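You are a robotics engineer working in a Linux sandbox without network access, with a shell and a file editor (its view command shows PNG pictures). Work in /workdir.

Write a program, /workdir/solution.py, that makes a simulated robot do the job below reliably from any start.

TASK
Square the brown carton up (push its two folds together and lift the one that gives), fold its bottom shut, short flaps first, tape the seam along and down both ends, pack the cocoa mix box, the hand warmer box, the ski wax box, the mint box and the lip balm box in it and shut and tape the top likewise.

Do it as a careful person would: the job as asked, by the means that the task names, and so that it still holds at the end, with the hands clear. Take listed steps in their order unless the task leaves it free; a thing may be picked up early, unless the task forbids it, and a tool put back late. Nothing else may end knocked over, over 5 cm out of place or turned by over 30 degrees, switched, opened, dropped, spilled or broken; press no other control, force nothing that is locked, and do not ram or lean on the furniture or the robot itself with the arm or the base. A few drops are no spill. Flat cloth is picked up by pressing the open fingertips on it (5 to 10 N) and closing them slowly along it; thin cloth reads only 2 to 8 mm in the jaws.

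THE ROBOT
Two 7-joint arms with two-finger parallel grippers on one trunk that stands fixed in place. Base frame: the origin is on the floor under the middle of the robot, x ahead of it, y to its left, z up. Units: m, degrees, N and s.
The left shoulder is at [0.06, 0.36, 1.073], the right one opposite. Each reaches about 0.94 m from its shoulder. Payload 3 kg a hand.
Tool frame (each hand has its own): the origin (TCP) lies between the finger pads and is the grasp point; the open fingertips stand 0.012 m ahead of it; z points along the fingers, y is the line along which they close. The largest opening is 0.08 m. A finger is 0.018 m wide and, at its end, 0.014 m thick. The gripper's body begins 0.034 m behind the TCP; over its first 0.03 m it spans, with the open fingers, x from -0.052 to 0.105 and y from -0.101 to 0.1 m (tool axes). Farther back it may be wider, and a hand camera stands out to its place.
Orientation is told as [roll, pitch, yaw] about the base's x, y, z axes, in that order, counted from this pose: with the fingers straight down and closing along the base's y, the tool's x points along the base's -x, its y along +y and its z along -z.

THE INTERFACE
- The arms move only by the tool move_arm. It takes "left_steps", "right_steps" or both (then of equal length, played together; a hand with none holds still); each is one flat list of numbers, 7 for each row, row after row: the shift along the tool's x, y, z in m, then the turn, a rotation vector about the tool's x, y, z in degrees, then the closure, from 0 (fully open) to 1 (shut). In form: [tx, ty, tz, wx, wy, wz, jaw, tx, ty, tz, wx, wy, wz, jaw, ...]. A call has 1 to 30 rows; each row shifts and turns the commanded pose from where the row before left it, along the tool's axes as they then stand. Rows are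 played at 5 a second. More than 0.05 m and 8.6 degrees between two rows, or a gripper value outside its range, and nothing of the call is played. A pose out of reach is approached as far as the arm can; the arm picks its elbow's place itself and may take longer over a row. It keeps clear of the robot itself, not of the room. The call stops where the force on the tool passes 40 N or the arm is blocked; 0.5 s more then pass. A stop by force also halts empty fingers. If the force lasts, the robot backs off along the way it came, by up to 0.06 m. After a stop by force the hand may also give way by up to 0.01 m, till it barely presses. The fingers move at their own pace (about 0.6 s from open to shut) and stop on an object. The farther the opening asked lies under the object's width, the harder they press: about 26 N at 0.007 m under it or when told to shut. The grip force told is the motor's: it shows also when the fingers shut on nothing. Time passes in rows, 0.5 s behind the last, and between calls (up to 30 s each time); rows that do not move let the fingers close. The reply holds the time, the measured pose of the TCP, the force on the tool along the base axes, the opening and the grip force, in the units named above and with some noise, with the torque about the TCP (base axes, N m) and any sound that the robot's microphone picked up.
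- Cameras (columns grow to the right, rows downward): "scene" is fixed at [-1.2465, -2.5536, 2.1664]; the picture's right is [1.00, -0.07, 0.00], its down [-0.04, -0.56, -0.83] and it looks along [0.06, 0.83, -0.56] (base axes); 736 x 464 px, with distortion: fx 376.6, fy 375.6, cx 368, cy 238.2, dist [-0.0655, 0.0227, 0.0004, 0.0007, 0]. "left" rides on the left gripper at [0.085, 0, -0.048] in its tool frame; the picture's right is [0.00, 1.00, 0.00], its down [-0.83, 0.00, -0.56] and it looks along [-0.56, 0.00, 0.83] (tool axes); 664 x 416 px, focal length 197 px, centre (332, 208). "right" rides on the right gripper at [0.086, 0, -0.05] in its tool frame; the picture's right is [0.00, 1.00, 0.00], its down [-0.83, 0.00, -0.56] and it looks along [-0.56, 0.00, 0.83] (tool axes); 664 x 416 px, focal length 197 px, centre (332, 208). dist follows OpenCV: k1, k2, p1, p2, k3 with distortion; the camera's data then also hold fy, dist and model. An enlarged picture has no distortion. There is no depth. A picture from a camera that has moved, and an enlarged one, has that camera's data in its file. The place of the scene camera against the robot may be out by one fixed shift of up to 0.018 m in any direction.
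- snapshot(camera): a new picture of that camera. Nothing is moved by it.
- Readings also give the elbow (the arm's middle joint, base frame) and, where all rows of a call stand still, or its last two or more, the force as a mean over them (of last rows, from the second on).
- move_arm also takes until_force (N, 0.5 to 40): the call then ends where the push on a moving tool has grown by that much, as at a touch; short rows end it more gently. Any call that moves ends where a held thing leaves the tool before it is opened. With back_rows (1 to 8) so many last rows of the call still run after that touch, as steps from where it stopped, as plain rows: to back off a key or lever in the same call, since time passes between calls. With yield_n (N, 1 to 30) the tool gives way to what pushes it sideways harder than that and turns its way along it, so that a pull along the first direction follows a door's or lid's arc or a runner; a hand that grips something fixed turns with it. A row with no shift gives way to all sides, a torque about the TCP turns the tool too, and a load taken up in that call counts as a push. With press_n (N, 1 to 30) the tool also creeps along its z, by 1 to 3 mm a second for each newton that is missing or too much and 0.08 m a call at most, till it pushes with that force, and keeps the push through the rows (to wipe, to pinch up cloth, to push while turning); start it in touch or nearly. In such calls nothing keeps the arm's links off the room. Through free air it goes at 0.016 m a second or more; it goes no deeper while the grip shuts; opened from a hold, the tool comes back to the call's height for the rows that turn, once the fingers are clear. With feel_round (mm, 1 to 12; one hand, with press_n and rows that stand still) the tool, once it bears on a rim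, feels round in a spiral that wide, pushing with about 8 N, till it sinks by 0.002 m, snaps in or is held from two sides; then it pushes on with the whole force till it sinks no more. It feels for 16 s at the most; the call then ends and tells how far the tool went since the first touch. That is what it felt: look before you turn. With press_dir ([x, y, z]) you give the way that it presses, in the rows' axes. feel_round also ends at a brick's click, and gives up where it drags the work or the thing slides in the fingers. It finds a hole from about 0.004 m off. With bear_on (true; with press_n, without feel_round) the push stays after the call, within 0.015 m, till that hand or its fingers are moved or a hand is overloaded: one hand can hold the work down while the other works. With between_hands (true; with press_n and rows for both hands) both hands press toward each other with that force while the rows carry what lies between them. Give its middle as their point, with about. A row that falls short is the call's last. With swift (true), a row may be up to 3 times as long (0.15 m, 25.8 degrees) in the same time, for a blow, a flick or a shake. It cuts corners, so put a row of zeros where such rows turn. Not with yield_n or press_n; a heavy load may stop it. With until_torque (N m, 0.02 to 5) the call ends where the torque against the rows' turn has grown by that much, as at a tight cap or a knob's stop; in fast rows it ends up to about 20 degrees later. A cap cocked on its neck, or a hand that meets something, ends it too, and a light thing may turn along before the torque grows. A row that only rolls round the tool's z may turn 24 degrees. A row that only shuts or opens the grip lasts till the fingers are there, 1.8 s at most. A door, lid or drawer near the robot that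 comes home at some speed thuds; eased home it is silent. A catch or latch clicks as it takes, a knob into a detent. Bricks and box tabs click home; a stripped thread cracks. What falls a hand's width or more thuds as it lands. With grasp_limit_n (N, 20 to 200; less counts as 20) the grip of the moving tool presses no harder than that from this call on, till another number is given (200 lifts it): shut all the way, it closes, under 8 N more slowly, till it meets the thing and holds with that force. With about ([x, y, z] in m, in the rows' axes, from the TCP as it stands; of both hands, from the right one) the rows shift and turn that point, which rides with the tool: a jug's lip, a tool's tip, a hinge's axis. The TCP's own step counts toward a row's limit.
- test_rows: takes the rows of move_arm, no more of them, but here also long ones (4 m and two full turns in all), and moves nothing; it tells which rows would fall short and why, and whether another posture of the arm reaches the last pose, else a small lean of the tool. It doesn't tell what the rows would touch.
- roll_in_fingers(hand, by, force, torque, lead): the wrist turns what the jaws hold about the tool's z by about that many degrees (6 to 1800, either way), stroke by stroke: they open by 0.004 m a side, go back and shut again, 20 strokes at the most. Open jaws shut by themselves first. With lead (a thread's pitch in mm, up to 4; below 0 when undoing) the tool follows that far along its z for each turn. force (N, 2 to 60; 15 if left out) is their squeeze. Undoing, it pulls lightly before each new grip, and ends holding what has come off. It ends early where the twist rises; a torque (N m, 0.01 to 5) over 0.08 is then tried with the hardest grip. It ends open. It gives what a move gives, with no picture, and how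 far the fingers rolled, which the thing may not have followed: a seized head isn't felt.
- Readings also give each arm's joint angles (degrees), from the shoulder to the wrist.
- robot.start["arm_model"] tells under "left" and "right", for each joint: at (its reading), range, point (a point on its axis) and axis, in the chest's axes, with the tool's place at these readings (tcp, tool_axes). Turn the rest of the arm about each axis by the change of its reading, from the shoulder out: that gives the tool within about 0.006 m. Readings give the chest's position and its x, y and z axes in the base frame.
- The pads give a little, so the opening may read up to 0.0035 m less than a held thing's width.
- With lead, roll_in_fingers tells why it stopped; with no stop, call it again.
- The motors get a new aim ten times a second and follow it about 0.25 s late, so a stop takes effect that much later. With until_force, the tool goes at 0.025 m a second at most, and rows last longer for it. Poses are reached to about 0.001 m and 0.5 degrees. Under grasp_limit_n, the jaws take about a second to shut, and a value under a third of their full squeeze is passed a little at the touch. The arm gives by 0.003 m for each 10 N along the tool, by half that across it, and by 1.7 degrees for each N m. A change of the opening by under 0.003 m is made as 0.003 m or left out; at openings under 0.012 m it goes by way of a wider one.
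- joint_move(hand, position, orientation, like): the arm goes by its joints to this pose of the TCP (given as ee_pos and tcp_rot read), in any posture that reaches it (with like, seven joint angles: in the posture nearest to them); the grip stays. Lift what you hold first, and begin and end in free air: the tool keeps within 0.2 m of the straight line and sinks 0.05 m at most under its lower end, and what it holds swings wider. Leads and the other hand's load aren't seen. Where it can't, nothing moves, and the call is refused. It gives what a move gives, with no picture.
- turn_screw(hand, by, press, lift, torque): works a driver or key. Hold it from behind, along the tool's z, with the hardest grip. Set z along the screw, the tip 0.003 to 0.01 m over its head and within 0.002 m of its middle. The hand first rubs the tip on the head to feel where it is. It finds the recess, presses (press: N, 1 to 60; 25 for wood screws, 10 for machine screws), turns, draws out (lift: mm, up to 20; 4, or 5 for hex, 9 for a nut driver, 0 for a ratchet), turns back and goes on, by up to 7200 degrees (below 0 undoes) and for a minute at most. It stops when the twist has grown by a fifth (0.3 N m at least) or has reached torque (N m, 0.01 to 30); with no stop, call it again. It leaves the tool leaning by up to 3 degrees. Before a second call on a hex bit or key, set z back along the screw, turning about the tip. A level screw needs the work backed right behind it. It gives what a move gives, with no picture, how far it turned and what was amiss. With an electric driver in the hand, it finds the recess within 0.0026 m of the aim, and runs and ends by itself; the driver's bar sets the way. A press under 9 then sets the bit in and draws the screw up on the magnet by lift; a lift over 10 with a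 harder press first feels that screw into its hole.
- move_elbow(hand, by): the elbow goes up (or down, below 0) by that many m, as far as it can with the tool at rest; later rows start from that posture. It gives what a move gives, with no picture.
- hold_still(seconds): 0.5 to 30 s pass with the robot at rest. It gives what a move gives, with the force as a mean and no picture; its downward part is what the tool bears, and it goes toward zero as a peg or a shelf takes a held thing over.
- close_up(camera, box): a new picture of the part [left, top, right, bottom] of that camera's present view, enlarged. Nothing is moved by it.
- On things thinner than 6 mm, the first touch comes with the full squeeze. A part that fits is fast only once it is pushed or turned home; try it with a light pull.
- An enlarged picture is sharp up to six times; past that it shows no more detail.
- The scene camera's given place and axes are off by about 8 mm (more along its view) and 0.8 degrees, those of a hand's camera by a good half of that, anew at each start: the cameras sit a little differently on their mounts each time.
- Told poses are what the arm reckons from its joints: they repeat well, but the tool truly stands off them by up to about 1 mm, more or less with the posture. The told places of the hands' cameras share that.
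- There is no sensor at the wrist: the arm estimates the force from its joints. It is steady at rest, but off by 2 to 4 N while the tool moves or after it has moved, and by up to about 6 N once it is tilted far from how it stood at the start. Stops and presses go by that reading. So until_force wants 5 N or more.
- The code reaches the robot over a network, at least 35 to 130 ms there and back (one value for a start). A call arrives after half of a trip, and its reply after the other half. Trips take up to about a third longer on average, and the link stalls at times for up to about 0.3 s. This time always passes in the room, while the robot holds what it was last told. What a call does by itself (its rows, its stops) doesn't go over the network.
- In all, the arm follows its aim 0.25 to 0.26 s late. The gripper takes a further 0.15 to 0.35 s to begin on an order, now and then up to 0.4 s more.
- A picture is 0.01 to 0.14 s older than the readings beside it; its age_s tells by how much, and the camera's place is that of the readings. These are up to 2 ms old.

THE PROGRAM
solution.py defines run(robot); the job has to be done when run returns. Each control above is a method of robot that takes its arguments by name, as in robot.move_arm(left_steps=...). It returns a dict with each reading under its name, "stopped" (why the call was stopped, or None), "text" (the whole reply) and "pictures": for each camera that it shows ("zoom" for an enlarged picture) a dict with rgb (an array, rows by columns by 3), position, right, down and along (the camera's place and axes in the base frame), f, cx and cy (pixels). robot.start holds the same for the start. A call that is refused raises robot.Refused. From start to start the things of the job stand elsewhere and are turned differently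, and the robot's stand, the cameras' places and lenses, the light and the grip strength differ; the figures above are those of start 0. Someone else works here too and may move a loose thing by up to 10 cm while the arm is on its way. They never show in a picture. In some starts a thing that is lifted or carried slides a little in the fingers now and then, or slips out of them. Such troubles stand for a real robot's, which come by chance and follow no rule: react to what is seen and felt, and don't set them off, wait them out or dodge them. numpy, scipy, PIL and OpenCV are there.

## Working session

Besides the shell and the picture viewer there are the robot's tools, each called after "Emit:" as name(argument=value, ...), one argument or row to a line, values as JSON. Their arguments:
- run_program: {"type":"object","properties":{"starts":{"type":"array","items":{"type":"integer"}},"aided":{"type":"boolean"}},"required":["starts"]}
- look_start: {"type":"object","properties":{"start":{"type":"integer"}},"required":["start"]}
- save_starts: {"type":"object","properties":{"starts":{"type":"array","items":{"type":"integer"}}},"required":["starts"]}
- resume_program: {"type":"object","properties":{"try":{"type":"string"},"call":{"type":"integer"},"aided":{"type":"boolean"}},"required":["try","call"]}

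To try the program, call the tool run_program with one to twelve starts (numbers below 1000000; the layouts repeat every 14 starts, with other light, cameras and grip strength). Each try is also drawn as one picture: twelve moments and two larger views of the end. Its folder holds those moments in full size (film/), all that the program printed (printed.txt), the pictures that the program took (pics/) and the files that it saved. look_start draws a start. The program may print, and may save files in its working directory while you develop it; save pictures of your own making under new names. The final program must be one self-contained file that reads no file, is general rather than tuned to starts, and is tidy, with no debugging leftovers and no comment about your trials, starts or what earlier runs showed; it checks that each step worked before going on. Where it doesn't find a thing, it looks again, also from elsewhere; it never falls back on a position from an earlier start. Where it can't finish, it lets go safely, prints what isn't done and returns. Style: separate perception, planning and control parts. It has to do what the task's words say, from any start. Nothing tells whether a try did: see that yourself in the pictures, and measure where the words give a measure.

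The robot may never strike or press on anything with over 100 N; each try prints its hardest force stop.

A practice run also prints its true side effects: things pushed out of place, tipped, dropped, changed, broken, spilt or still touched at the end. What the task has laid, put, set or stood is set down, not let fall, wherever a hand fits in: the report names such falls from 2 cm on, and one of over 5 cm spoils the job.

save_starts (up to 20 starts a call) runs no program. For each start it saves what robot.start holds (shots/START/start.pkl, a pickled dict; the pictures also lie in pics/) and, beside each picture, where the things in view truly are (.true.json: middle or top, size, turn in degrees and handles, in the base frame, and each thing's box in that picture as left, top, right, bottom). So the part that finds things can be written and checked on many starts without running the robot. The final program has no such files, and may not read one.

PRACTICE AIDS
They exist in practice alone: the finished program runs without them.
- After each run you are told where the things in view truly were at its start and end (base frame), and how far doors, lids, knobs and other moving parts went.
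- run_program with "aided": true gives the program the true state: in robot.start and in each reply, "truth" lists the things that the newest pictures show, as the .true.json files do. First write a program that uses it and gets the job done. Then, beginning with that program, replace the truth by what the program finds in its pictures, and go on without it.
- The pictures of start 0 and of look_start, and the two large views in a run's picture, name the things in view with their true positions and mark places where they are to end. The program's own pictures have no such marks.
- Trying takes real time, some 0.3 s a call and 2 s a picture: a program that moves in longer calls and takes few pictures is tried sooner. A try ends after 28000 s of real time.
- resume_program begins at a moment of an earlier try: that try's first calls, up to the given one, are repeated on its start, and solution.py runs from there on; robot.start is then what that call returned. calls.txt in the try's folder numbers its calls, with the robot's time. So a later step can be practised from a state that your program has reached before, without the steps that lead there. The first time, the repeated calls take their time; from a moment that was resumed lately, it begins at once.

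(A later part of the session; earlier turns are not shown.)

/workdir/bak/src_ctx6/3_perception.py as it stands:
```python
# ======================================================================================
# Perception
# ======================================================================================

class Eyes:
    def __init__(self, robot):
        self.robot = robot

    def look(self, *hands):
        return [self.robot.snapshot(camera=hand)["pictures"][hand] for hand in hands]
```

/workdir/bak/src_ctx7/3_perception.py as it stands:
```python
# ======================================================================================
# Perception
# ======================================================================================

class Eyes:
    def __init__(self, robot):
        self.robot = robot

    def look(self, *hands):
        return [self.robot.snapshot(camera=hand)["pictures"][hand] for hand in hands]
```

```bash
cd /workdir && cat dev/mock.py; ls runs | tail -20; ls runs/063_start5; grep -n "is_taped" -A22 src/3_perception.py | head -40
```

```text
# A kinematic stand-in for the robot, to catch slips of the pen before a real run. Perception is replaced by "what is expected".
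import sys,os,pickle,re,numpy as np,tempfile
from scipy.spatial.transform import Rotation as Rot
src=open('/workdir/solution.py').read(); os.chdir(tempfile.mkdtemp()); g={'__name__':'sol'}; import types; m=types.ModuleType('sol'); sys.modules['sol']=m; g=m.__dict__; exec(compile(src,'solution.py','exec'),g)
import glob
D=pickle.load(open('/workdir/runs/051_start6/dev.pkl','rb'))
def unplain(x):
    if isinstance(x,tuple) and x and isinstance(x[0],str):
        k=x[0]
        if k=='Pose': return g['Pose'](*x[1:])
        if k in('Box','Gun','Carton','Scene'): return g[k](*[unplain(v) for v in x[1:]])
    if isinstance(x,dict): return {k:unplain(v) for k,v in x.items()}
    return x
scene0=unplain(next(v for v in D['states'].values() if v[1])[1])
class Robot:
    class Refused(Exception): pass
    def __init__(s):
        s.start=pickle.load(open('/workdir/shots/6/start.pkl','rb')); s.r={k:v for k,v in s.start.items() if k!='pictures'}; s.n=0
    def reply(s,**k): return {**s.r,'stopped':None,'text':'heard: rip, rip, rip, rip','pictures':{},**k}
    def move_arm(s,**k):
        for h in ('left','right'):
            if h+'_steps' not in k: continue
            rows=np.reshape(k[h+'_steps'],(-1,7)); assert len(rows)<=30
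            p=np.array(s.r[h+'_ee_pos']); R=Rot.from_euler('xyz',s.r[h+'_tcp_rot'],degrees=True).as_matrix()@g['DOWN']
            for r in rows:
                assert np.linalg.norm(r[:3])<=0.05 and np.linalg.norm(r[3:6])<=8.6 and 0<=r[6]<=1,r
                p=p+R@r[:3]; R=R@Rot.from_rotvec(r[3:6],degrees=True).as_matrix()
            s.r[h+'_ee_pos']=p.tolist(); s.r[h+'_tcp_rot']=Rot.from_matrix(R@g['DOWN']).as_euler('xyz',degrees=True).tolist(); s.r[h+'_grip_width']=0.08*(1-r[6])
            q=list(s.r[h+'_joint angles']); q[6]=g['SIDE'][h]*g['wrist_twist'](h,R); s.n+=1; q[0]=70*(s.n%40==0) or q[0]; s.r[h+'_joint angles']=q
        return s.reply(stopped='as much as was asked' if 'until_force' in k else None)
    def hold_still(s,seconds): return s.reply()
    def joint_move(s,hand,position,orientation,like): s.r[hand+'_joint angles']=list(like); return s.reply()
    def snapshot(s,camera): return dict(stopped=None,text='',pictures={camera:dict(s.start['pictures'][camera])})
def calib(v,s,t=None): return (g['replace'](scene0,loose=dict(scene0.loose)) if t else g['Scene'](0.74,scene0.carton)),{h:g['Pose']() for h in g['SIDE']}
g.update(find_flat_carton=lambda v,t:scene0.carton,calibrated=calib,find_carton=lambda v,s,b=():s.carton,is_there=lambda v,s:True,is_taped=lambda v,c:True,find_box=lambda v,n,s:s.loose.get(n) or scene0.loose[n],find_gun=lambda v,s:s.gun or scene0.gun,find_held=lambda v,t,p:t)
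g['Job'].is_holding=lambda s:True
g['run'](Robot()); print('mock done'); os.system('tail -4 log.txt 2>/dev/null| cut -c1-200')
060_start3
061_start1
061_start2
061_start3
061_start9
062_start1
062_start2
062_start3
062_start9
063_start10
063_start11
063_start4
063_start5
063_start7
063_start8
064_start5
064_start7
064_start8
065_start4
065_start8
calls.txt
dev.pkl
film
film.png
log.txt
pics
printed.txt
s002.png
s003.png
s005.png
s006.png
s008.png
s009.png
s011.png
s012.png
s019.png
s026.png
s030.png
s033.png
s040.png
s044.png
s047.png
s051.png
s052.png
s053.png
s054.png
s057.png
s062.png
s064.png
s071.png
s075.png
s077.png
s078.png
s089.png
s090.png
s092.png
s093.png
s103.png
s104.png
s106.png
s107.png
s114.png
s115.png
s117.png
s118.png
s125.png
s126.png
s129.png
s142.png
s143.png
s145.png
s146.png
s156.png
s157.png
s160.png
s164.png
s165.png
s167.png
s179.png
s216.png
s218.png
s226.png
s228.png
s229.png
s239.png
s240.png
s242.png
s243.png
s253.png
s254.png
s256.png
s257.png
s264.png
s265.png
s268.png
s275.png
s281.png
s285.png
s292.png
s298.png
s300.png
s308.png
s314.png
s317.png
s324.png
s330.png
s333.png
s341.png
s347.png
s350.png
s351.png
s358.png
s359.png
s363.png
s376.png
s377.png
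s380.png
s384.png
s385.png
s387.png
s399.png
s438.png
s440.png
s441.png
s442.png
s443.png
s448.png
s452.png
s453.png
s455.png
s467.png
s506.png
s508.png
s509.png
s510.png
s511.png
s516.png
s520.png
s521.png
s523.png
s535.png
s576.png
s578.png
s579.png
s580.png
s581.png
s585.png
s586.png
s596.png
s597.png
s600.png
s604.png
s605.png
s607.png
s619.png
s660.png
s662.png
s663.png
s664.png
s665.png
solution.py
432:def is_taped(view, carton):
433-    """Whether most of the seam, as it would lie when shut, is redder than the card beside it."""
434-    grid = [[(along, across, LONG_HINGE) for across in (-0.055, -0.005, 0.005, 0.055)]
435-            for along in np.linspace(-0.1, 0.1, 21)]
436-    pixels, in_sight = view.project(carton.middle @ grid)
437-    tones = cv2.remap(view.tones, pixels, None, cv2.INTER_LINEAR)[in_sight.all(axis=1)]
438-    redness = tones[..., 0] / (tones.mean(axis=-1) + 0.01)
439-    is_redder = redness[:, 1:3].min(axis=1) > redness[:, ::3].mean(axis=1) + 0.005
440-    return is_redder.sum() > len(grid) / 2
441-
442-
```

```bash
cd /workdir && awk '/== tape the bottom/,/== put the tape gun back from the bottom/' runs/063_start5/log.txt | grep -v "^ *see\|^see" | sed 's/ q\[[^]]*\]//g' | sed -n '20,75p' | cut -c1-170; echo ......; awk '/== tape the top/{n++} n==1' runs/063_start5/log.txt | sed 's/ q\[[^]]*\]//g' | grep "^  4[0-3]" | cut -c1-170
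```

```text
  170 t359.2 tape>take_gun r[693,-559,767]F[-2,-1,-2]w28  [678,15,866]165/90
  171 t362.7 tape>take_gun r[693,-560,759]F[-1,-1,2]w28 bB86 fB86 [678,15,866]165/90 stopped in row 13 (right hand): the force on the tool changed by as much as was asked
  172 t363.4 tape>take_gun r[693,-560,760]F[2,-2,2]w28 bB86 fB86 [678,15,866]165/90
  173 t364.6 take_hold>grip r[693,-559,760]F[3,-2,0]w22 bB86 fB86 [678,15,866]165/90
  174 t365.6 is_holding>wait  bB86 fB86 [678,15,866]165/90
  175 t367.3 take_gun>take_hold r[692,-559,809]F[0,0,-4]w22 bB86 fB86 [678,15,866]165/90
  176 t368.4 attempt>tape l[587,-41,933]F[-2,-1,22]w54  [678,15,866]165/90
  177 t373.2 tape>travel r[724,-327,1181]F[1,-2,-6]w22  [678,16,866]165/90
  178 t375.6 tape_far_wall>guide r[844,-100,1128]F[2,-2,-5]w22  [678,16,866]165/90
  180 t378.4 tape_far_wall>guide r[865,-108,1025]F[2,-1,-6]w22  [678,16,866]165/90
  181 t379.8 press_roller>press r[864,-106,1024]F[2,-2,-5]w22  [678,16,866]165/90
  182 t381.1 press_roller>press r[861,-106,1025]F[2,-3,-5]w22  [678,16,866]165/90
  183 t382.4 press_roller>press r[860,-105,1025]F[1,-2,-6]w22  [678,16,866]165/90
  184 t383.8 press_roller>press r[858,-105,1025]F[2,-1,-5]w22  [678,16,866]165/90
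  185 t385.1 press_roller>press r[856,-104,1025]F[2,-2,-5]w22  [678,16,866]165/90
  186 t386.5 press_roller>press r[854,-104,1025]F[2,0,-5]w22  [678,16,866]165/90
  187 t387.8 press_roller>press r[852,-104,1025]F[4,-2,-4]w22  [678,16,866]165/90
  188 t389.2 press_roller>press r[851,-104,1025]F[5,-1,-5]w22  [678,16,866]165/90
  189 t390.5 press_roller>press r[850,-104,1025]F[6,-2,-4]w22  [678,16,866]165/90
  190 t391.9 press_roller>press r[848,-103,1026]F[7,-3,-6]w22  [678,16,866]165/90
  191 t393.3 press_roller>press r[846,-103,1025]F[5,-2,-7]w22  [678,16,866]165/90
  192 t394.6 press_roller>press r[844,-103,1025]F[6,-2,-7]w22  [678,16,866]165/90
  193 t396.0 press_roller>press r[843,-102,1026]F[7,-2,-6]w23  [678,16,866]165/90
  194 t397.1 tape_far_wall>guide r[841,-102,1031]F[6,-3,-5]w23  [678,16,866]165/90 heard: rip
  195 t399.5 tape_far_wall>guide r[839,-102,1072]F[6,-2,-7]w23  [678,16,866]165/90 heard: rip
  196 t404.4 tape_seam>guide r[779,-85,1112]F[2,-2,-5]w22  [678,16,866]165/90
  197 t405.8 press_roller>press r[780,-85,1110]F[2,-2,-6]w22  [678,16,866]165/90
  198 t407.1 press_roller>press r[779,-85,1108]F[2,-2,-5]w22  [678,16,866]165/90
  199 t408.5 press_roller>press r[780,-85,1106]F[2,-2,-5]w22  [678,16,866]165/90
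  200 t409.8 press_roller>press r[779,-86,1106]F[3,-2,-1]w22  [678,16,866]165/90 heard: rip
  201 t414.4 tape_seam>guide r[671,-56,1106]F[4,-3,4]w22  [678,16,866]165/90 heard: rip, rip, rip
  202 t416.1 tape>tape_seam l[577,-36,972]F[-3,-2,0]w55  [678,16,866]165/90
  203 t420.8 tape>tape_seam l[673,-8,946]F[-3,0,0]w79  [678,16,866]165/90
  204 t422.3 tape>tape_seam l[673,-8,933]F[-4,0,22]w79  [678,16,866]165/90
  205 t428.9 tape_seam>guide r[477,-3,1081]F[1,-3,2]w22  [678,16,866]165/90 heard: rip, rip, rip, rip
  206 t434.8 tape_seam>guide r[370,25,950]F[1,-2,-5]w22  [678,16,866]165/90 heard: rip
  207 t436.1 press_roller>press r[372,26,950]F[2,-3,-6]w22  [678,16,866]165/90
  208 t437.5 press_roller>press r[373,25,950]F[1,-1,-6]w22  [678,16,866]165/90
  209 t438.8 press_roller>press r[374,25,950]F[-4,0,-6]w22  [678,16,866]165/90
  210 t440.2 press_roller>press r[375,25,950]F[-8,0,-4]w22  [679,16,866]165/90
  211 t442.7 tape_near_wall>guide r[376,25,905]F[-11,0,-4]w22  [680,16,866]165/90 heard: rip
  212 t446.7 tape_near_wall>guide r[433,9,1022]F[0,-1,-5]w24  [680,16,866]165/90
  213 t452.6 tape_near_wall>guide r[721,-329,1182]F[0,-1,-7]w24  [680,16,866]165/90 heard: snap
  214 t454.4 attempt>tape l[680,21,1002]F[-3,0,-1]w79  [679,19,866]165/90
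  215 t458.3 tape>travel l[612,120,1090]F[-2,-1,0]w79  [679,19,866]165/90
  217 t460.5 tape>travel l[612,-1,1089]F[-2,1,1]w79  [679,19,866]165/90
  219 t463.5 park>travel l[560,280,1080]F[-1,-2,2]w79  [679,19,866]165/90
  220 t467.3 unwind>unwind l[560,280,1080]F[0,-1,0]w79  [679,19,866]165/90
== put the tape gun back from the bottom (call 220, t 467.3)
......
  400 t848.2 tape_far_wall>guide r[865,-110,946]F[1,-2,-6]w22  [677,13,792]-16/90
  401 t849.5 press_roller>press r[864,-109,947]F[2,-1,-6]w22  [677,13,792]-16/90
  402 t850.9 press_roller>press r[862,-108,947]F[2,-3,-6]w22  [677,13,792]-16/90
  403 t852.2 press_roller>press r[860,-108,947]F[2,-3,-6]w22  [677,13,792]-16/90
  404 t853.5 press_roller>press r[858,-108,946]F[3,-1,-5]w22  [677,13,792]-16/90
  405 t855.1 press_roller>press r[856,-107,947]F[3,-1,-5]w22  [677,13,792]-16/90
  406 t856.4 press_roller>press r[854,-106,947]F[2,-2,-6]w22  [677,13,792]-16/90
  407 t858.0 press_roller>press r[853,-106,947]F[4,-3,-5]w22  [677,13,792]-16/90
  408 t859.3 press_roller>press r[852,-106,947]F[5,-2,-6]w22  [677,13,792]-16/90 heard: rip
  409 t860.5 tape_far_wall>guide r[851,-106,952]F[6,-2,-6]w22  [677,13,792]-16/90
  410 t862.8 tape_far_wall>guide r[850,-105,995]F[4,-3,-6]w22  [677,13,792]-16/90 heard: snap, rip, rip
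  411 t867.4 tape_seam>guide r[781,-86,1035]F[2,0,-6]w22  [677,13,792]-16/90
  412 t868.7 press_roller>press r[781,-86,1033]F[2,-1,-6]w22  [677,13,792]-16/90
  413 t870.1 press_roller>press r[780,-86,1031]F[2,0,-6]w22  [677,13,792]-16/90
  414 t871.4 press_roller>press r[782,-85,1030]F[4,-2,-2]w22  [677,13,792]-16/90 heard: rip
  415 t876.1 tape_seam>guide r[673,-56,1031]F[2,-1,1]w22  [677,13,792]-16/90 heard: rip, rip, rip
  416 t877.8 tape>tape_seam l[575,-38,902]F[-3,0,-1]w55  [677,13,792]-16/90
  417 t884.3 tape>tape_seam l[672,-10,877]F[-2,1,2]w79  [677,13,792]-16/90
  418 t885.9 tape>tape_seam l[671,-10,860]F[-6,1,16]w79  [677,13,792]-16/90
  419 t892.4 tape_seam>guide r[480,-3,1009]F[2,-1,-2]w22  [677,13,792]-16/90 heard: rip, rip, rip, rip
  420 t898.6 tape_seam>guide r[372,26,879]F[2,-2,-4]w22  [677,13,792]-16/90 heard: rip
  421 t900.0 press_roller>press r[373,26,879]F[1,-2,-4]w22  [677,13,792]-16/90
  422 t901.3 press_roller>press r[375,25,879]F[-1,0,-6]w22  [677,13,792]-16/90
  423 t902.7 press_roller>press r[376,25,879]F[-4,0,-5]w22  [678,13,792]-15/90
  424 t904.0 press_roller>press r[376,24,879]F[-6,0,-6]w22  [678,13,792]-15/90
  425 t905.4 press_roller>press r[377,25,879]F[-8,1,-5]w22  [679,13,792]-15/90
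  426 t907.9 tape_near_wall>guide r[379,24,835]F[-11,2,-5]w22  [680,13,792]-15/90 heard: rip, snap, rip
  427 t911.9 tape_near_wall>guide r[436,9,948]F[3,-1,-6]w24  [681,13,792]-15/90
  428 t917.6 tape_near_wall>guide r[726,-329,1105]F[2,0,-5]w24  [680,13,792]-15/90 heard: snap
  429 t919.4 attempt>tape l[679,19,931]F[-3,-2,1]w79  [680,13,792]-15/90
  430 t920.4 is_holding>wait   [680,13,792]-15/90
  431 t921.8 _logged_recover>recover l[679,18,952]F[-3,0,0]w79  [680,13,792]-15/90
  432 t923.3 _logged_recover>recover l[679,19,1045]F[-3,0,0]w79  [680,13,792]-15/90
  433 t928.1 return_gun>travel r[693,-556,812]F[1,0,-5]w24  [680,13,792]-15/90
  434 t929.6 recover>return_gun r[692,-556,777]F[0,0,-5]w24  [680,13,792]-15/90
  435 t931.8 recover>return_gun r[692,-557,762]F[0,-2,-6]w24  [680,13,792]-15/90
  436 t932.9 let_go>grip r[692,-556,762]F[0,0,-2]w48  [680,13,792]-15/90
  437 t934.7 return_gun>let_go r[692,-556,842]F[1,-1,-1]w48  [680,13,792]-15/90
  439 t938.8 search>travel l[610,118,1090]F[-2,0,1]w79 r[566,-220,1090]F[0,0,0]w80  [680,13,792]-15/90
```

View /workdir/runs/063_start5/film.png

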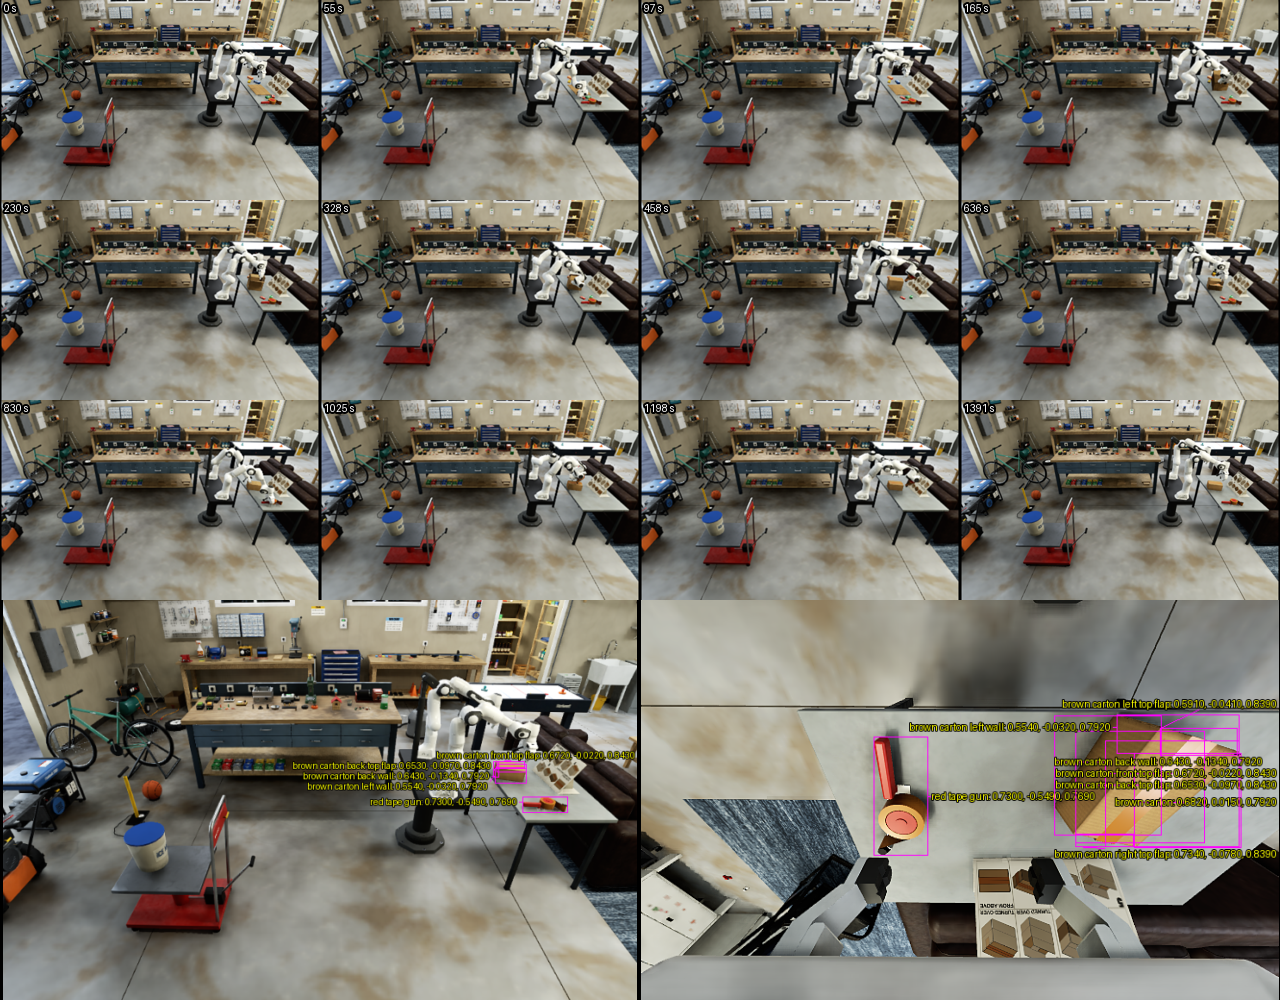

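```bash
cd /workdir && ls v | head -80; ls runs | head -8; ls runs/003*/pics runs/004*/pics 2>/dev/null | head -40; cat dev/overlay_zoom.py; du -sh runs; df -h . | tail -1
```

```text
a.png
b.png
lay.png
starts0.png
starts12.png
starts4.png
starts8.png
003_start1
004_start3
005_start7
006_start5
007_start5
008_start5
009_start5
010_start5


def zoom(job,cam,point,size,name):
    r=job.arms.robot._r; p=r.snapshot(camera=cam)['pictures'][cam] if cam!='scene' else DEV.setdefault('scenecam',None) or r.snapshot(camera='scene')['pictures']['scene']
    if cam=='scene': DEV['scenecam']=p
    d=np.asarray(point)-p['position']; z=d@p['along']; x,y=d@p['right']/z,d@p['down']/z
    if 'dist' in p and p['dist'] is not None:
        k=p['dist']; r2=x*x+y*y; g=1+k[0]*r2+k[1]*r2*r2; x*=g; y*=g
    u,v=p['cx']+p['f']*x,p['cy']+p.get('fy',p['f'])*y; w=p['f']*size/z
    q=r.close_up(camera=cam,box=[u-w,v-w*.63,u+w,v+w*.63])['pictures']['zoom']
    cv2.imwrite(name+'.png',np.asarray(q['rgb'])[:,:,::-1]); pickle.dump(q,open(name+'.pkl','wb'))
2.0G	runs
/dev/vda        252G  4.0G   78G   5% /
```

```bash
cd /workdir && for s in 4 5 8 10; do echo "# $s"; grep "heard\|== tape" runs/063_start$s/log.txt | grep "tape\|press_roller" | sed 's/ q\[[^]]*\]//g' | awk '/== tape/{printf "\n%s: ",$4; next} {split($3,a,">"); match($0,/r\[[-0-9,]*\]/); p=substr($0,RSTART,RLENGTH); n=split(p,b,","); sub(/.*heard: /,""); gsub(/rip/,"r"); gsub(/snap/,"S"); gsub(/, /,""); printf "%s%s:%s ",substr(a[1],6,3),b[3],$0}'; echo; done
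```

```text
# 4

bottom: far1028]:r far1069]:r _ro1104]:r sea1105]:rrr sea1082]:rrrr sea950]:r nea906]:r nea1179]:S 
top: _ro951]:r far956]:Sr far999]:r _ro1031]:r sea1031]:rrr sea1009]:rrrr _ro880]:r nea835]:r nea950]:Sr nea1107]:S :TROUBLE tape the top the tape was not heard to go on all the way 
top: _ro949]:r far955]:Sr far997]:r _ro1031]:r sea1031]:rrr sea1008]:rrrr _ro875]:r nea831]:rSr nea945]:r nea1104]:S :TROUBLE tape the top the tape was not heard to go on all the way 
top: _ro947]:r far952]:Sr far995]:r _ro1030]:r sea1030]:rrr sea1008]:rrrr sea877]:r nea833]:rSr nea1103]:S :TROUBLE tape the top the tape was not heard to go on all the way 
# 5

bottom: far1031]:r far1072]:r _ro1106]:r sea1106]:rrr sea1081]:rrrr sea950]:r nea905]:r nea1182]:S 
top: _ro947]:r far995]:Srr _ro1030]:r sea1031]:rrr sea1009]:rrrr sea879]:r nea835]:rSr nea1105]:S :TROUBLE tape the top the tape was not heard to go on all the way 
top: _ro952]:r far957]:Sr far1000]:r _ro1032]:r sea1032]:rrr sea1009]:rrrr sea879]:r nea836]:r nea950]:Sr nea1107]:S :TROUBLE tape the top the tape was not heard to go on all the way 
top: _ro950]:r far956]:Sr far998]:r _ro1031]:r sea1031]:rrr sea1009]:rrrr sea879]:r nea836]:rSr nea950]:r nea1106]:S :TROUBLE tape the top the tape was not heard to go on all the way 
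top: _ro948]:r far954]:Sr far996]:r _ro1028]:r sea1030]:rr sea1006]:rrrrr sea876]:r nea832]:rSr nea1105]:S :TROUBLE tape the top the tape was not heard to go on all the way 
# 8

bottom: far1030]:r far1071]:r _ro1105]:r sea1105]:rrr sea1082]:rrrr sea952]:r nea908]:r nea1181]:S 
top: 
top: _ro948]:r far953]:Sr far996]:r sea1035]:r sea1030]:rrr sea1007]:rrrr _ro876]:r nea833]:rSr nea1105]:S :TROUBLE tape the top the tape was not heard to go on all the way 
top: _ro948]:r far954]:Sr far995]:r _ro1030]:r sea1030]:rrr sea1008]:rrrr _ro877]:r nea833]:rSr nea1105]:S :TROUBLE tape the top the tape was not heard to go on all the way 
# 10

bottom: 
bottom: far1027]:r stops so far: 1the hardest at 40 N far1070]:rr stops so far: 1the hardest at 40 N _ro1104]:r stops so far: 1the hardest at 40 N sea1104]:rrr stops so far: 1the hardest at 40 N sea1082]:rrrr stops so far: 1the hardest at 40 N _ro951]:r stops so far: 1the hardest at 40 N nea907]:r stops so far: 1the hardest at 40 N nea1178]:S stops so far: 1the hardest at 40 N 
top: _ro947]:r stops so far: 1the hardest at 40 N far995]:Sr stops so far: 1the hardest at 40 N _ro1029]:r stops so far: 1the hardest at 40 N sea1029]:rrr stops so far: 1the hardest at 40 N sea1006]:rrrr stops so far: 1the hardest at 40 N _ro876]:r stops so far: 1the hardest at 40 N nea832]:rSr stops so far: 1the hardest at 40 N nea1102]:S stops so far: 1the hardest at 40 N :TROUBLE tape the top the tape was not heard to go on all the way 
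top: _ro948]:r stops so far: 1the hardest at 40 N far953]:Sr stops so far: 1the hardest at 40 N far995]:r stops so far: 1the hardest at 40 N _ro1030]:r stops so far: 1the hardest at 40 N sea1030]:rrr stops so far: 1the hardest at 40 N sea1008]:rrrr stops so far: 1the hardest at 40 N _ro876]:r stops so far: 1the hardest at 40 N nea833]:rSr stops so far: 1the hardest at 40 N nea1102]:S stops so far: 1the hardest at 40 N :TROUBLE tape the top the tape was not heard to go on all the way 
top: far1087]:thud stops so far: 1the hardest at 40 N stopped in row 4 (right hand): the held thing left the tool; the commanded pose is now the measured one 
top: 
```

```bash
cd /workdir && for d in runs/0[0-5]*; do grep -H "snap" $d/log.txt $d/printed.txt 2>/dev/null | grep -v snapshot | sed 's/ q\[[^]]*\]//g; s/runs\///; s/log.txt//' | cut -c1-175 | head -3; done | head -70
```

```text
034_start5/:   SOUND heard: snap
046_start5/:  146 t340.3 tape>guide r[470,-4,1033]F[-2,-3,-6]w22 bB90 fB90 l wall90 lB90 rB90 [686,8,866]166/90 heard: snap
046_start5/:  331 t731.9 tape>guide r[671,-48,1044]F[2,-2,-4]w22 bB90 bT90 fT90 l wall90 lB90 lT90 [681,16,792]-15/90 heard: snap
046_start5/:  338 t755.5 tape>guide r[464,9,964]F[-2,-1,-6]w22 bB90 bT89 fT89 l wall90 lB90 lT90 [681,16,792]-15/90 heard: snap, rip, snap, rip, snap
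048_start5/:  351 t775.5 exp_tape>guide r[451,14,954]F[-2,-1,-7]w22 bT89 fT89 l wall90 lT90 [681,16,792]-15/90 heard: snap, rip, snap, rip, snap, rip, snap, rip
049_start5/:  340 t727.9 exp_tape>go r[831,-91,988]F[7,-2,-8]w23  [681,16,792]-15/90 heard: snap, rip
049_start5/:  378 t782.8 exp_tape>go r[431,18,923]F[-3,0,-6]w25  [682,16,792]-15/90 heard: rip, snap, rip
049_start5/:  386 t796.9 exp_tape>go r[435,17,1077]F[0,-2,-6]w25  [683,16,792]-15/90 heard: snap
050_start0/:  165 t378.4 lay_strip>guide r[460,10,1026]F[-5,1,-3]w22 l wall88 [680,10,866]164/90 heard: snap
051_start3/:  164 t364.9 lay_strip>guide r[466,2,1029]F[-5,4,0]w23 l wall88 [679,11,866]165/90 heard: snap
051_start3/:  245 t516.3 lay_strip>guide r[460,4,1025]F[-2,2,-3]w23 l wall88 [680,12,866]165/90 heard: snap
051_start3/:  329 t678.8 lay_strip>guide r[727,-324,1188]F[0,1,-4]w22 l wall88 [681,12,866]166/90 heard: snap
051_start6/:  169 t372.0 lay_strip>guide r[480,3,1025]F[-10,2,0]w22  [692,15,866]166/90 heard: snap
051_start6/:  370 t787.3 lay_strip>guide r[842,-106,964]F[2,-1,-4]w22  [674,11,792]-16/90 heard: rip, snap, rip
051_start6/:  390 t834.5 lay_strip>guide r[399,21,899]F[-5,0,-4]w22  [675,10,792]-16/90 heard: rip, snap, rip
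051_start9/:  181 t400.7 lay_strip>guide r[460,-2,1021]F[-5,-1,2]w22 l wall88 [680,5,866]165/90 heard: snap
055_start3/:  192 t400.5 exp_strip>roll r[462,2,1025]F[0,2,-4]w22  [679,11,866]165/90 heard: snap
055_start3/:PROBE roll F0.1 w22.0  | F0.9 w22.0  | F1.6 w22.0  | F1.3 w22.0  | F0.7 w22.2 snap
055_start3/:  295 t578.5 exp_strip>roll r[466,2,1027]F[1,1,-6]w22  [681,13,866]167/90 heard: snap
```

```bash
cd /workdir && for d in runs/05[5-9]* runs/06[0-3]*; do grep -H -B2 "snap" $d/log.txt 2>/dev/null | grep -v "snapshot\|PROBE\|^--" | sed 's/ q\[[^]]*\]//g; s/runs\///; s/log.txt//' | cut -c1-150 | head -3; done | head -70; grep -B8 "snap$" runs/055_start3/log.txt | sed 's/ q\[[^]]*\]//g' | cut -c1-150 | head -30; grep -n "def cutting" -A6 runs/051_start3/solution.py; grep -n "53)" runs/051_start3/solution.py
```

```text
055_start3/-  190 t396.7 exp_strip>roll r[431,11,1004]F[0,2,-5]w22  [679,11,866]165/90
055_start3/-  191 t398.7 exp_strip>roll r[447,6,1016]F[0,3,-4]w22  [679,11,866]165/90
055_start3/:  192 t400.5 exp_strip>roll r[462,2,1025]F[0,2,-4]w22  [679,11,866]165/90 heard: snap
060_start3/-  191 t420.3 press_roller>press r[777,-83,1112]F[0,0,-2]w22  [677,11,866]164/90
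060_start3/-  192 t421.7 press_roller>press r[778,-83,1110]F[0,1,-3]w22  [677,11,866]164/90
060_start3/:  193 t426.3 tape_seam>guide r[667,-52,1110]F[1,0,-6]w22  [677,11,866]164/90 heard: snap
061_start1/-  209 t501.1 press_roller>press r[371,30,951]F[-7,5,-2]w22 l wall88 [681,14,866]165/90 stops so far: 1, the hardest at 40 N
061_start1/-  210 t503.7 tape_near_wall>guide r[373,30,907]F[-8,5,-3]w22 l wall88 [682,14,866]166/90 heard: rip stops so far: 1, the hardest at 40 N
061_start1/:  211 t507.6 tape_near_wall>guide r[429,13,1025]F[2,2,-2]w22 l wall88 [682,15,866]169/90 heard: snap stops so far: 1, the hardest at 40 N
061_start2/-  178 t419.2 tape_near_wall>guide r[378,24,905]F[-7,3,-4]w22 l wall88 [678,10,866]168/90 heard: rip
061_start2/-  179 t423.2 tape_near_wall>guide r[429,10,1019]F[0,2,-6]w22 l wall88 [680,11,866]174/90
061_start2/:  180 t428.9 tape_near_wall>guide r[718,-326,1178]F[0,2,-6]w22 l wall88 [680,11,866]174/90 heard: snap
061_start3/-  167 t411.1 tape_near_wall>guide r[394,18,908]F[-7,3,-3]w22  [695,9,866]167/90 heard: rip
061_start3/-  168 t415.1 tape_near_wall>guide r[448,3,1023]F[0,1,-5]w24  [694,8,866]168/90
061_start3/:  169 t421.0 tape_near_wall>guide r[743,-331,1178]F[0,0,-5]w22  [694,8,866]168/90 heard: snap
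061_start9/-  189 t488.9 press_roller>press r[375,20,952]F[-5,-2,1]w22  [678,10,866]166/90
061_start9/-  190 t491.4 tape_near_wall>guide r[378,20,908]F[-4,-1,1]w22  [679,11,866]168/90 heard: rip
061_start9/:  191 t495.4 tape_near_wall>guide r[429,6,1024]F[5,-4,0]w22  [679,11,866]172/90 heard: snap
062_start1/-  186 t429.4 press_roller>press r[390,22,951]F[1,2,-4]w22  [693,12,866]165/90 heard: rip
062_start1/-  187 t432.1 tape_near_wall>guide r[391,22,907]F[-4,4,-3]w22  [694,12,866]165/90 heard: rip
062_start1/:  188 t436.1 tape_near_wall>guide r[445,8,1024]F[2,3,-3]w22  [696,13,866]167/90 heard: snap
062_start2/-  193 t415.7 tape_near_wall>guide r[379,23,907]F[-13,3,-6]w22  [681,13,866]166/90 heard: rip
062_start2/-  194 t419.7 tape_near_wall>guide r[436,7,1021]F[0,-1,-7]w22  [683,20,866]173/90
062_start2/:  195 t425.4 tape_near_wall>guide r[730,-324,1178]F[0,-1,-7]w22  [682,20,866]173/90 heard: snap
062_start3/-  168 t380.0 tape_near_wall>guide r[380,28,906]F[-8,4,-2]w23 l wall88 [683,15,866]165/90 heard: rip
062_start3/-  169 t384.0 tape_near_wall>guide r[432,12,1021]F[1,2,-3]w24 l wall88 [683,15,866]165/90
062_start3/:  170 t389.8 tape_near_wall>guide r[719,-328,1178]F[1,1,-4]w22 l wall88 [683,15,866]165/90 heard: snap
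062_start9/-  183 t394.5 tape_near_wall>guide r[386,16,906]F[-4,-1,0]w22  [687,9,866]167/90 heard: rip stops so far: 1, the hardest at 40 N
062_start9/-  184 t398.2 tape_near_wall>guide r[443,2,1021]F[4,-3,1]w22  [688,11,866]168/90 stops so far: 1, the hardest at 40 N
062_start9/:  185 t404.0 tape_near_wall>guide r[742,-326,1180]F[2,-1,1]w22  [688,11,866]168/90 heard: snap stops so far: 1, the hardest at 40 N
063_start10/-  169 t376.1 tape_near_wall>guide r[378,36,907]F[-9,-2,-4]w22  [680,17,866]165/90 heard: rip stops so far: 1, the hardest at 40 N
063_start10/-  170 t380.1 tape_near_wall>guide r[433,20,1021]F[-1,-4,-6]w23  [681,18,866]165/90 stops so far: 1, the hardest at 40 N
063_start10/:  171 t385.9 tape_near_wall>guide r[716,-322,1178]F[0,-2,-5]w22  [681,18,866]165/90 heard: snap stops so far: 1, the hardest at 40 N
063_start11/-  165 t381.1 press_roller>press r[380,22,951]F[-8,0,-3]w22  [682,8,866]165/90
063_start11/-  166 t383.7 tape_near_wall>guide r[382,22,907]F[-10,1,-2]w22  [684,9,866]165/90 heard: rip
063_start11/:  167 t387.8 tape_near_wall>guide r[437,7,1023]F[1,-1,-5]w22  [685,11,866]168/90 heard: snap
063_start4/-  168 t365.5 tape_near_wall>guide r[384,22,906]F[-12,4,0]w22  [686,12,866]166/90 heard: rip
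063_start4/-  169 t369.4 tape_near_wall>guide r[440,7,1021]F[3,0,-3]w23  [685,12,866]166/90
063_start4/:  170 t375.4 tape_near_wall>guide r[728,-331,1179]F[0,1,-5]w22  [685,12,866]166/90 heard: snap
063_start5/-  211 t442.7 tape_near_wall>guide r[376,25,905]F[-11,0,-4]w22  [680,16,866]165/90 heard: rip
063_start5/-  212 t446.7 tape_near_wall>guide r[433,9,1022]F[0,-1,-5]w24  [680,16,866]165/90
063_start5/:  213 t452.6 tape_near_wall>guide r[721,-329,1182]F[0,-1,-7]w24  [680,16,866]165/90 heard: snap
063_start8/-  164 t373.9 tape_near_wall>guide r[381,26,908]F[-12,-4,-3]w22 l wall88 [684,12,866]166/90 heard: rip
063_start8/-  165 t377.8 tape_near_wall>guide r[433,11,1022]F[0,-8,-4]w22 l wall88 [683,12,866]166/90
063_start8/:  166 t383.6 tape_near_wall>guide r[718,-329,1181]F[-1,-6,-6]w22 l wall88 [683,12,866]166/90 heard: snap
  185 t387.2 exp_strip>roll r[373,26,920]F[-2,2,-5]w22  [679,11,866]165/90 heard: rip
  186 t388.6 exp_strip>roll r[374,26,910]F[-2,3,-4]w22  [679,11,866]165/90
PROBE roll F6.9 w22.0 rip | F4.9 w22.0  | F3.2 w22.0 rip | F3.3 w22.0 
   see held: tape gun[535,-32,867] yaw-15.9 tilt90  moved[2,1,2] [0,-1,0]
  188 t391.9 exp_strip>roll r[392,22,958]F[1,1,-4]w22  [679,11,866]165/90
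  189 t394.3 exp_strip>roll r[409,17,982]F[0,0,-7]w22  [679,11,866]165/90
  190 t396.7 exp_strip>roll r[431,11,1004]F[0,2,-5]w22  [679,11,866]165/90
  191 t398.7 exp_strip>roll r[447,6,1016]F[0,3,-4]w22  [679,11,866]165/90
  192 t400.5 exp_strip>roll r[462,2,1025]F[0,2,-4]w22  [679,11,866]165/90 heard: snap
PROBE roll F0.1 w22.0  | F0.9 w22.0  | F1.6 w22.0  | F1.3 w22.0  | F0.7 w22.2 snap
--
  288 t565.4 exp_strip>roll r[378,26,922]F[-3,3,-2]w22  [681,13,866]167/90 heard: rip
  289 t566.8 exp_strip>roll r[378,26,912]F[-4,4,-3]w22  [681,13,866]167/90
PROBE roll F5.2 w22.0 rip | F4.1 w22.0  | F4.6 w22.0 rip | F5.5 w22.0 
   see held: tape gun[539,-30,870] yaw-15.4 tilt90  moved[2,2,0] [0,0,0]
  291 t569.9 exp_strip>roll r[396,21,958]F[0,2,-4]w22  [681,13,866]167/90
  292 t572.3 exp_strip>roll r[413,17,984]F[-1,1,-5]w22  [681,13,866]167/90
  293 t574.7 exp_strip>roll r[434,11,1005]F[-1,1,-5]w22  [681,13,866]167/90
  294 t576.7 exp_strip>roll r[451,6,1018]F[0,2,-5]w22  [681,13,866]167/90
  295 t578.5 exp_strip>roll r[466,2,1027]F[1,1,-6]w22  [681,13,866]167/90 heard: snap
PROBE roll F1.6 w22.0  | F1.8 w22.0  | F2.0 w22.0  | F1.3 w22.0  | F0.7 w22.0 snap
652:    return ([(along, -TAPE_DOWN, NEAR_SLOPE)], [(along, -TAPE_DOWN, 53)],
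653:            [(-SEAM_END - 0.045, -TAPE_DOWN, 53), (-SEAM_END - 0.045, 0.07, 53), (0, 0.07, 75)])
```

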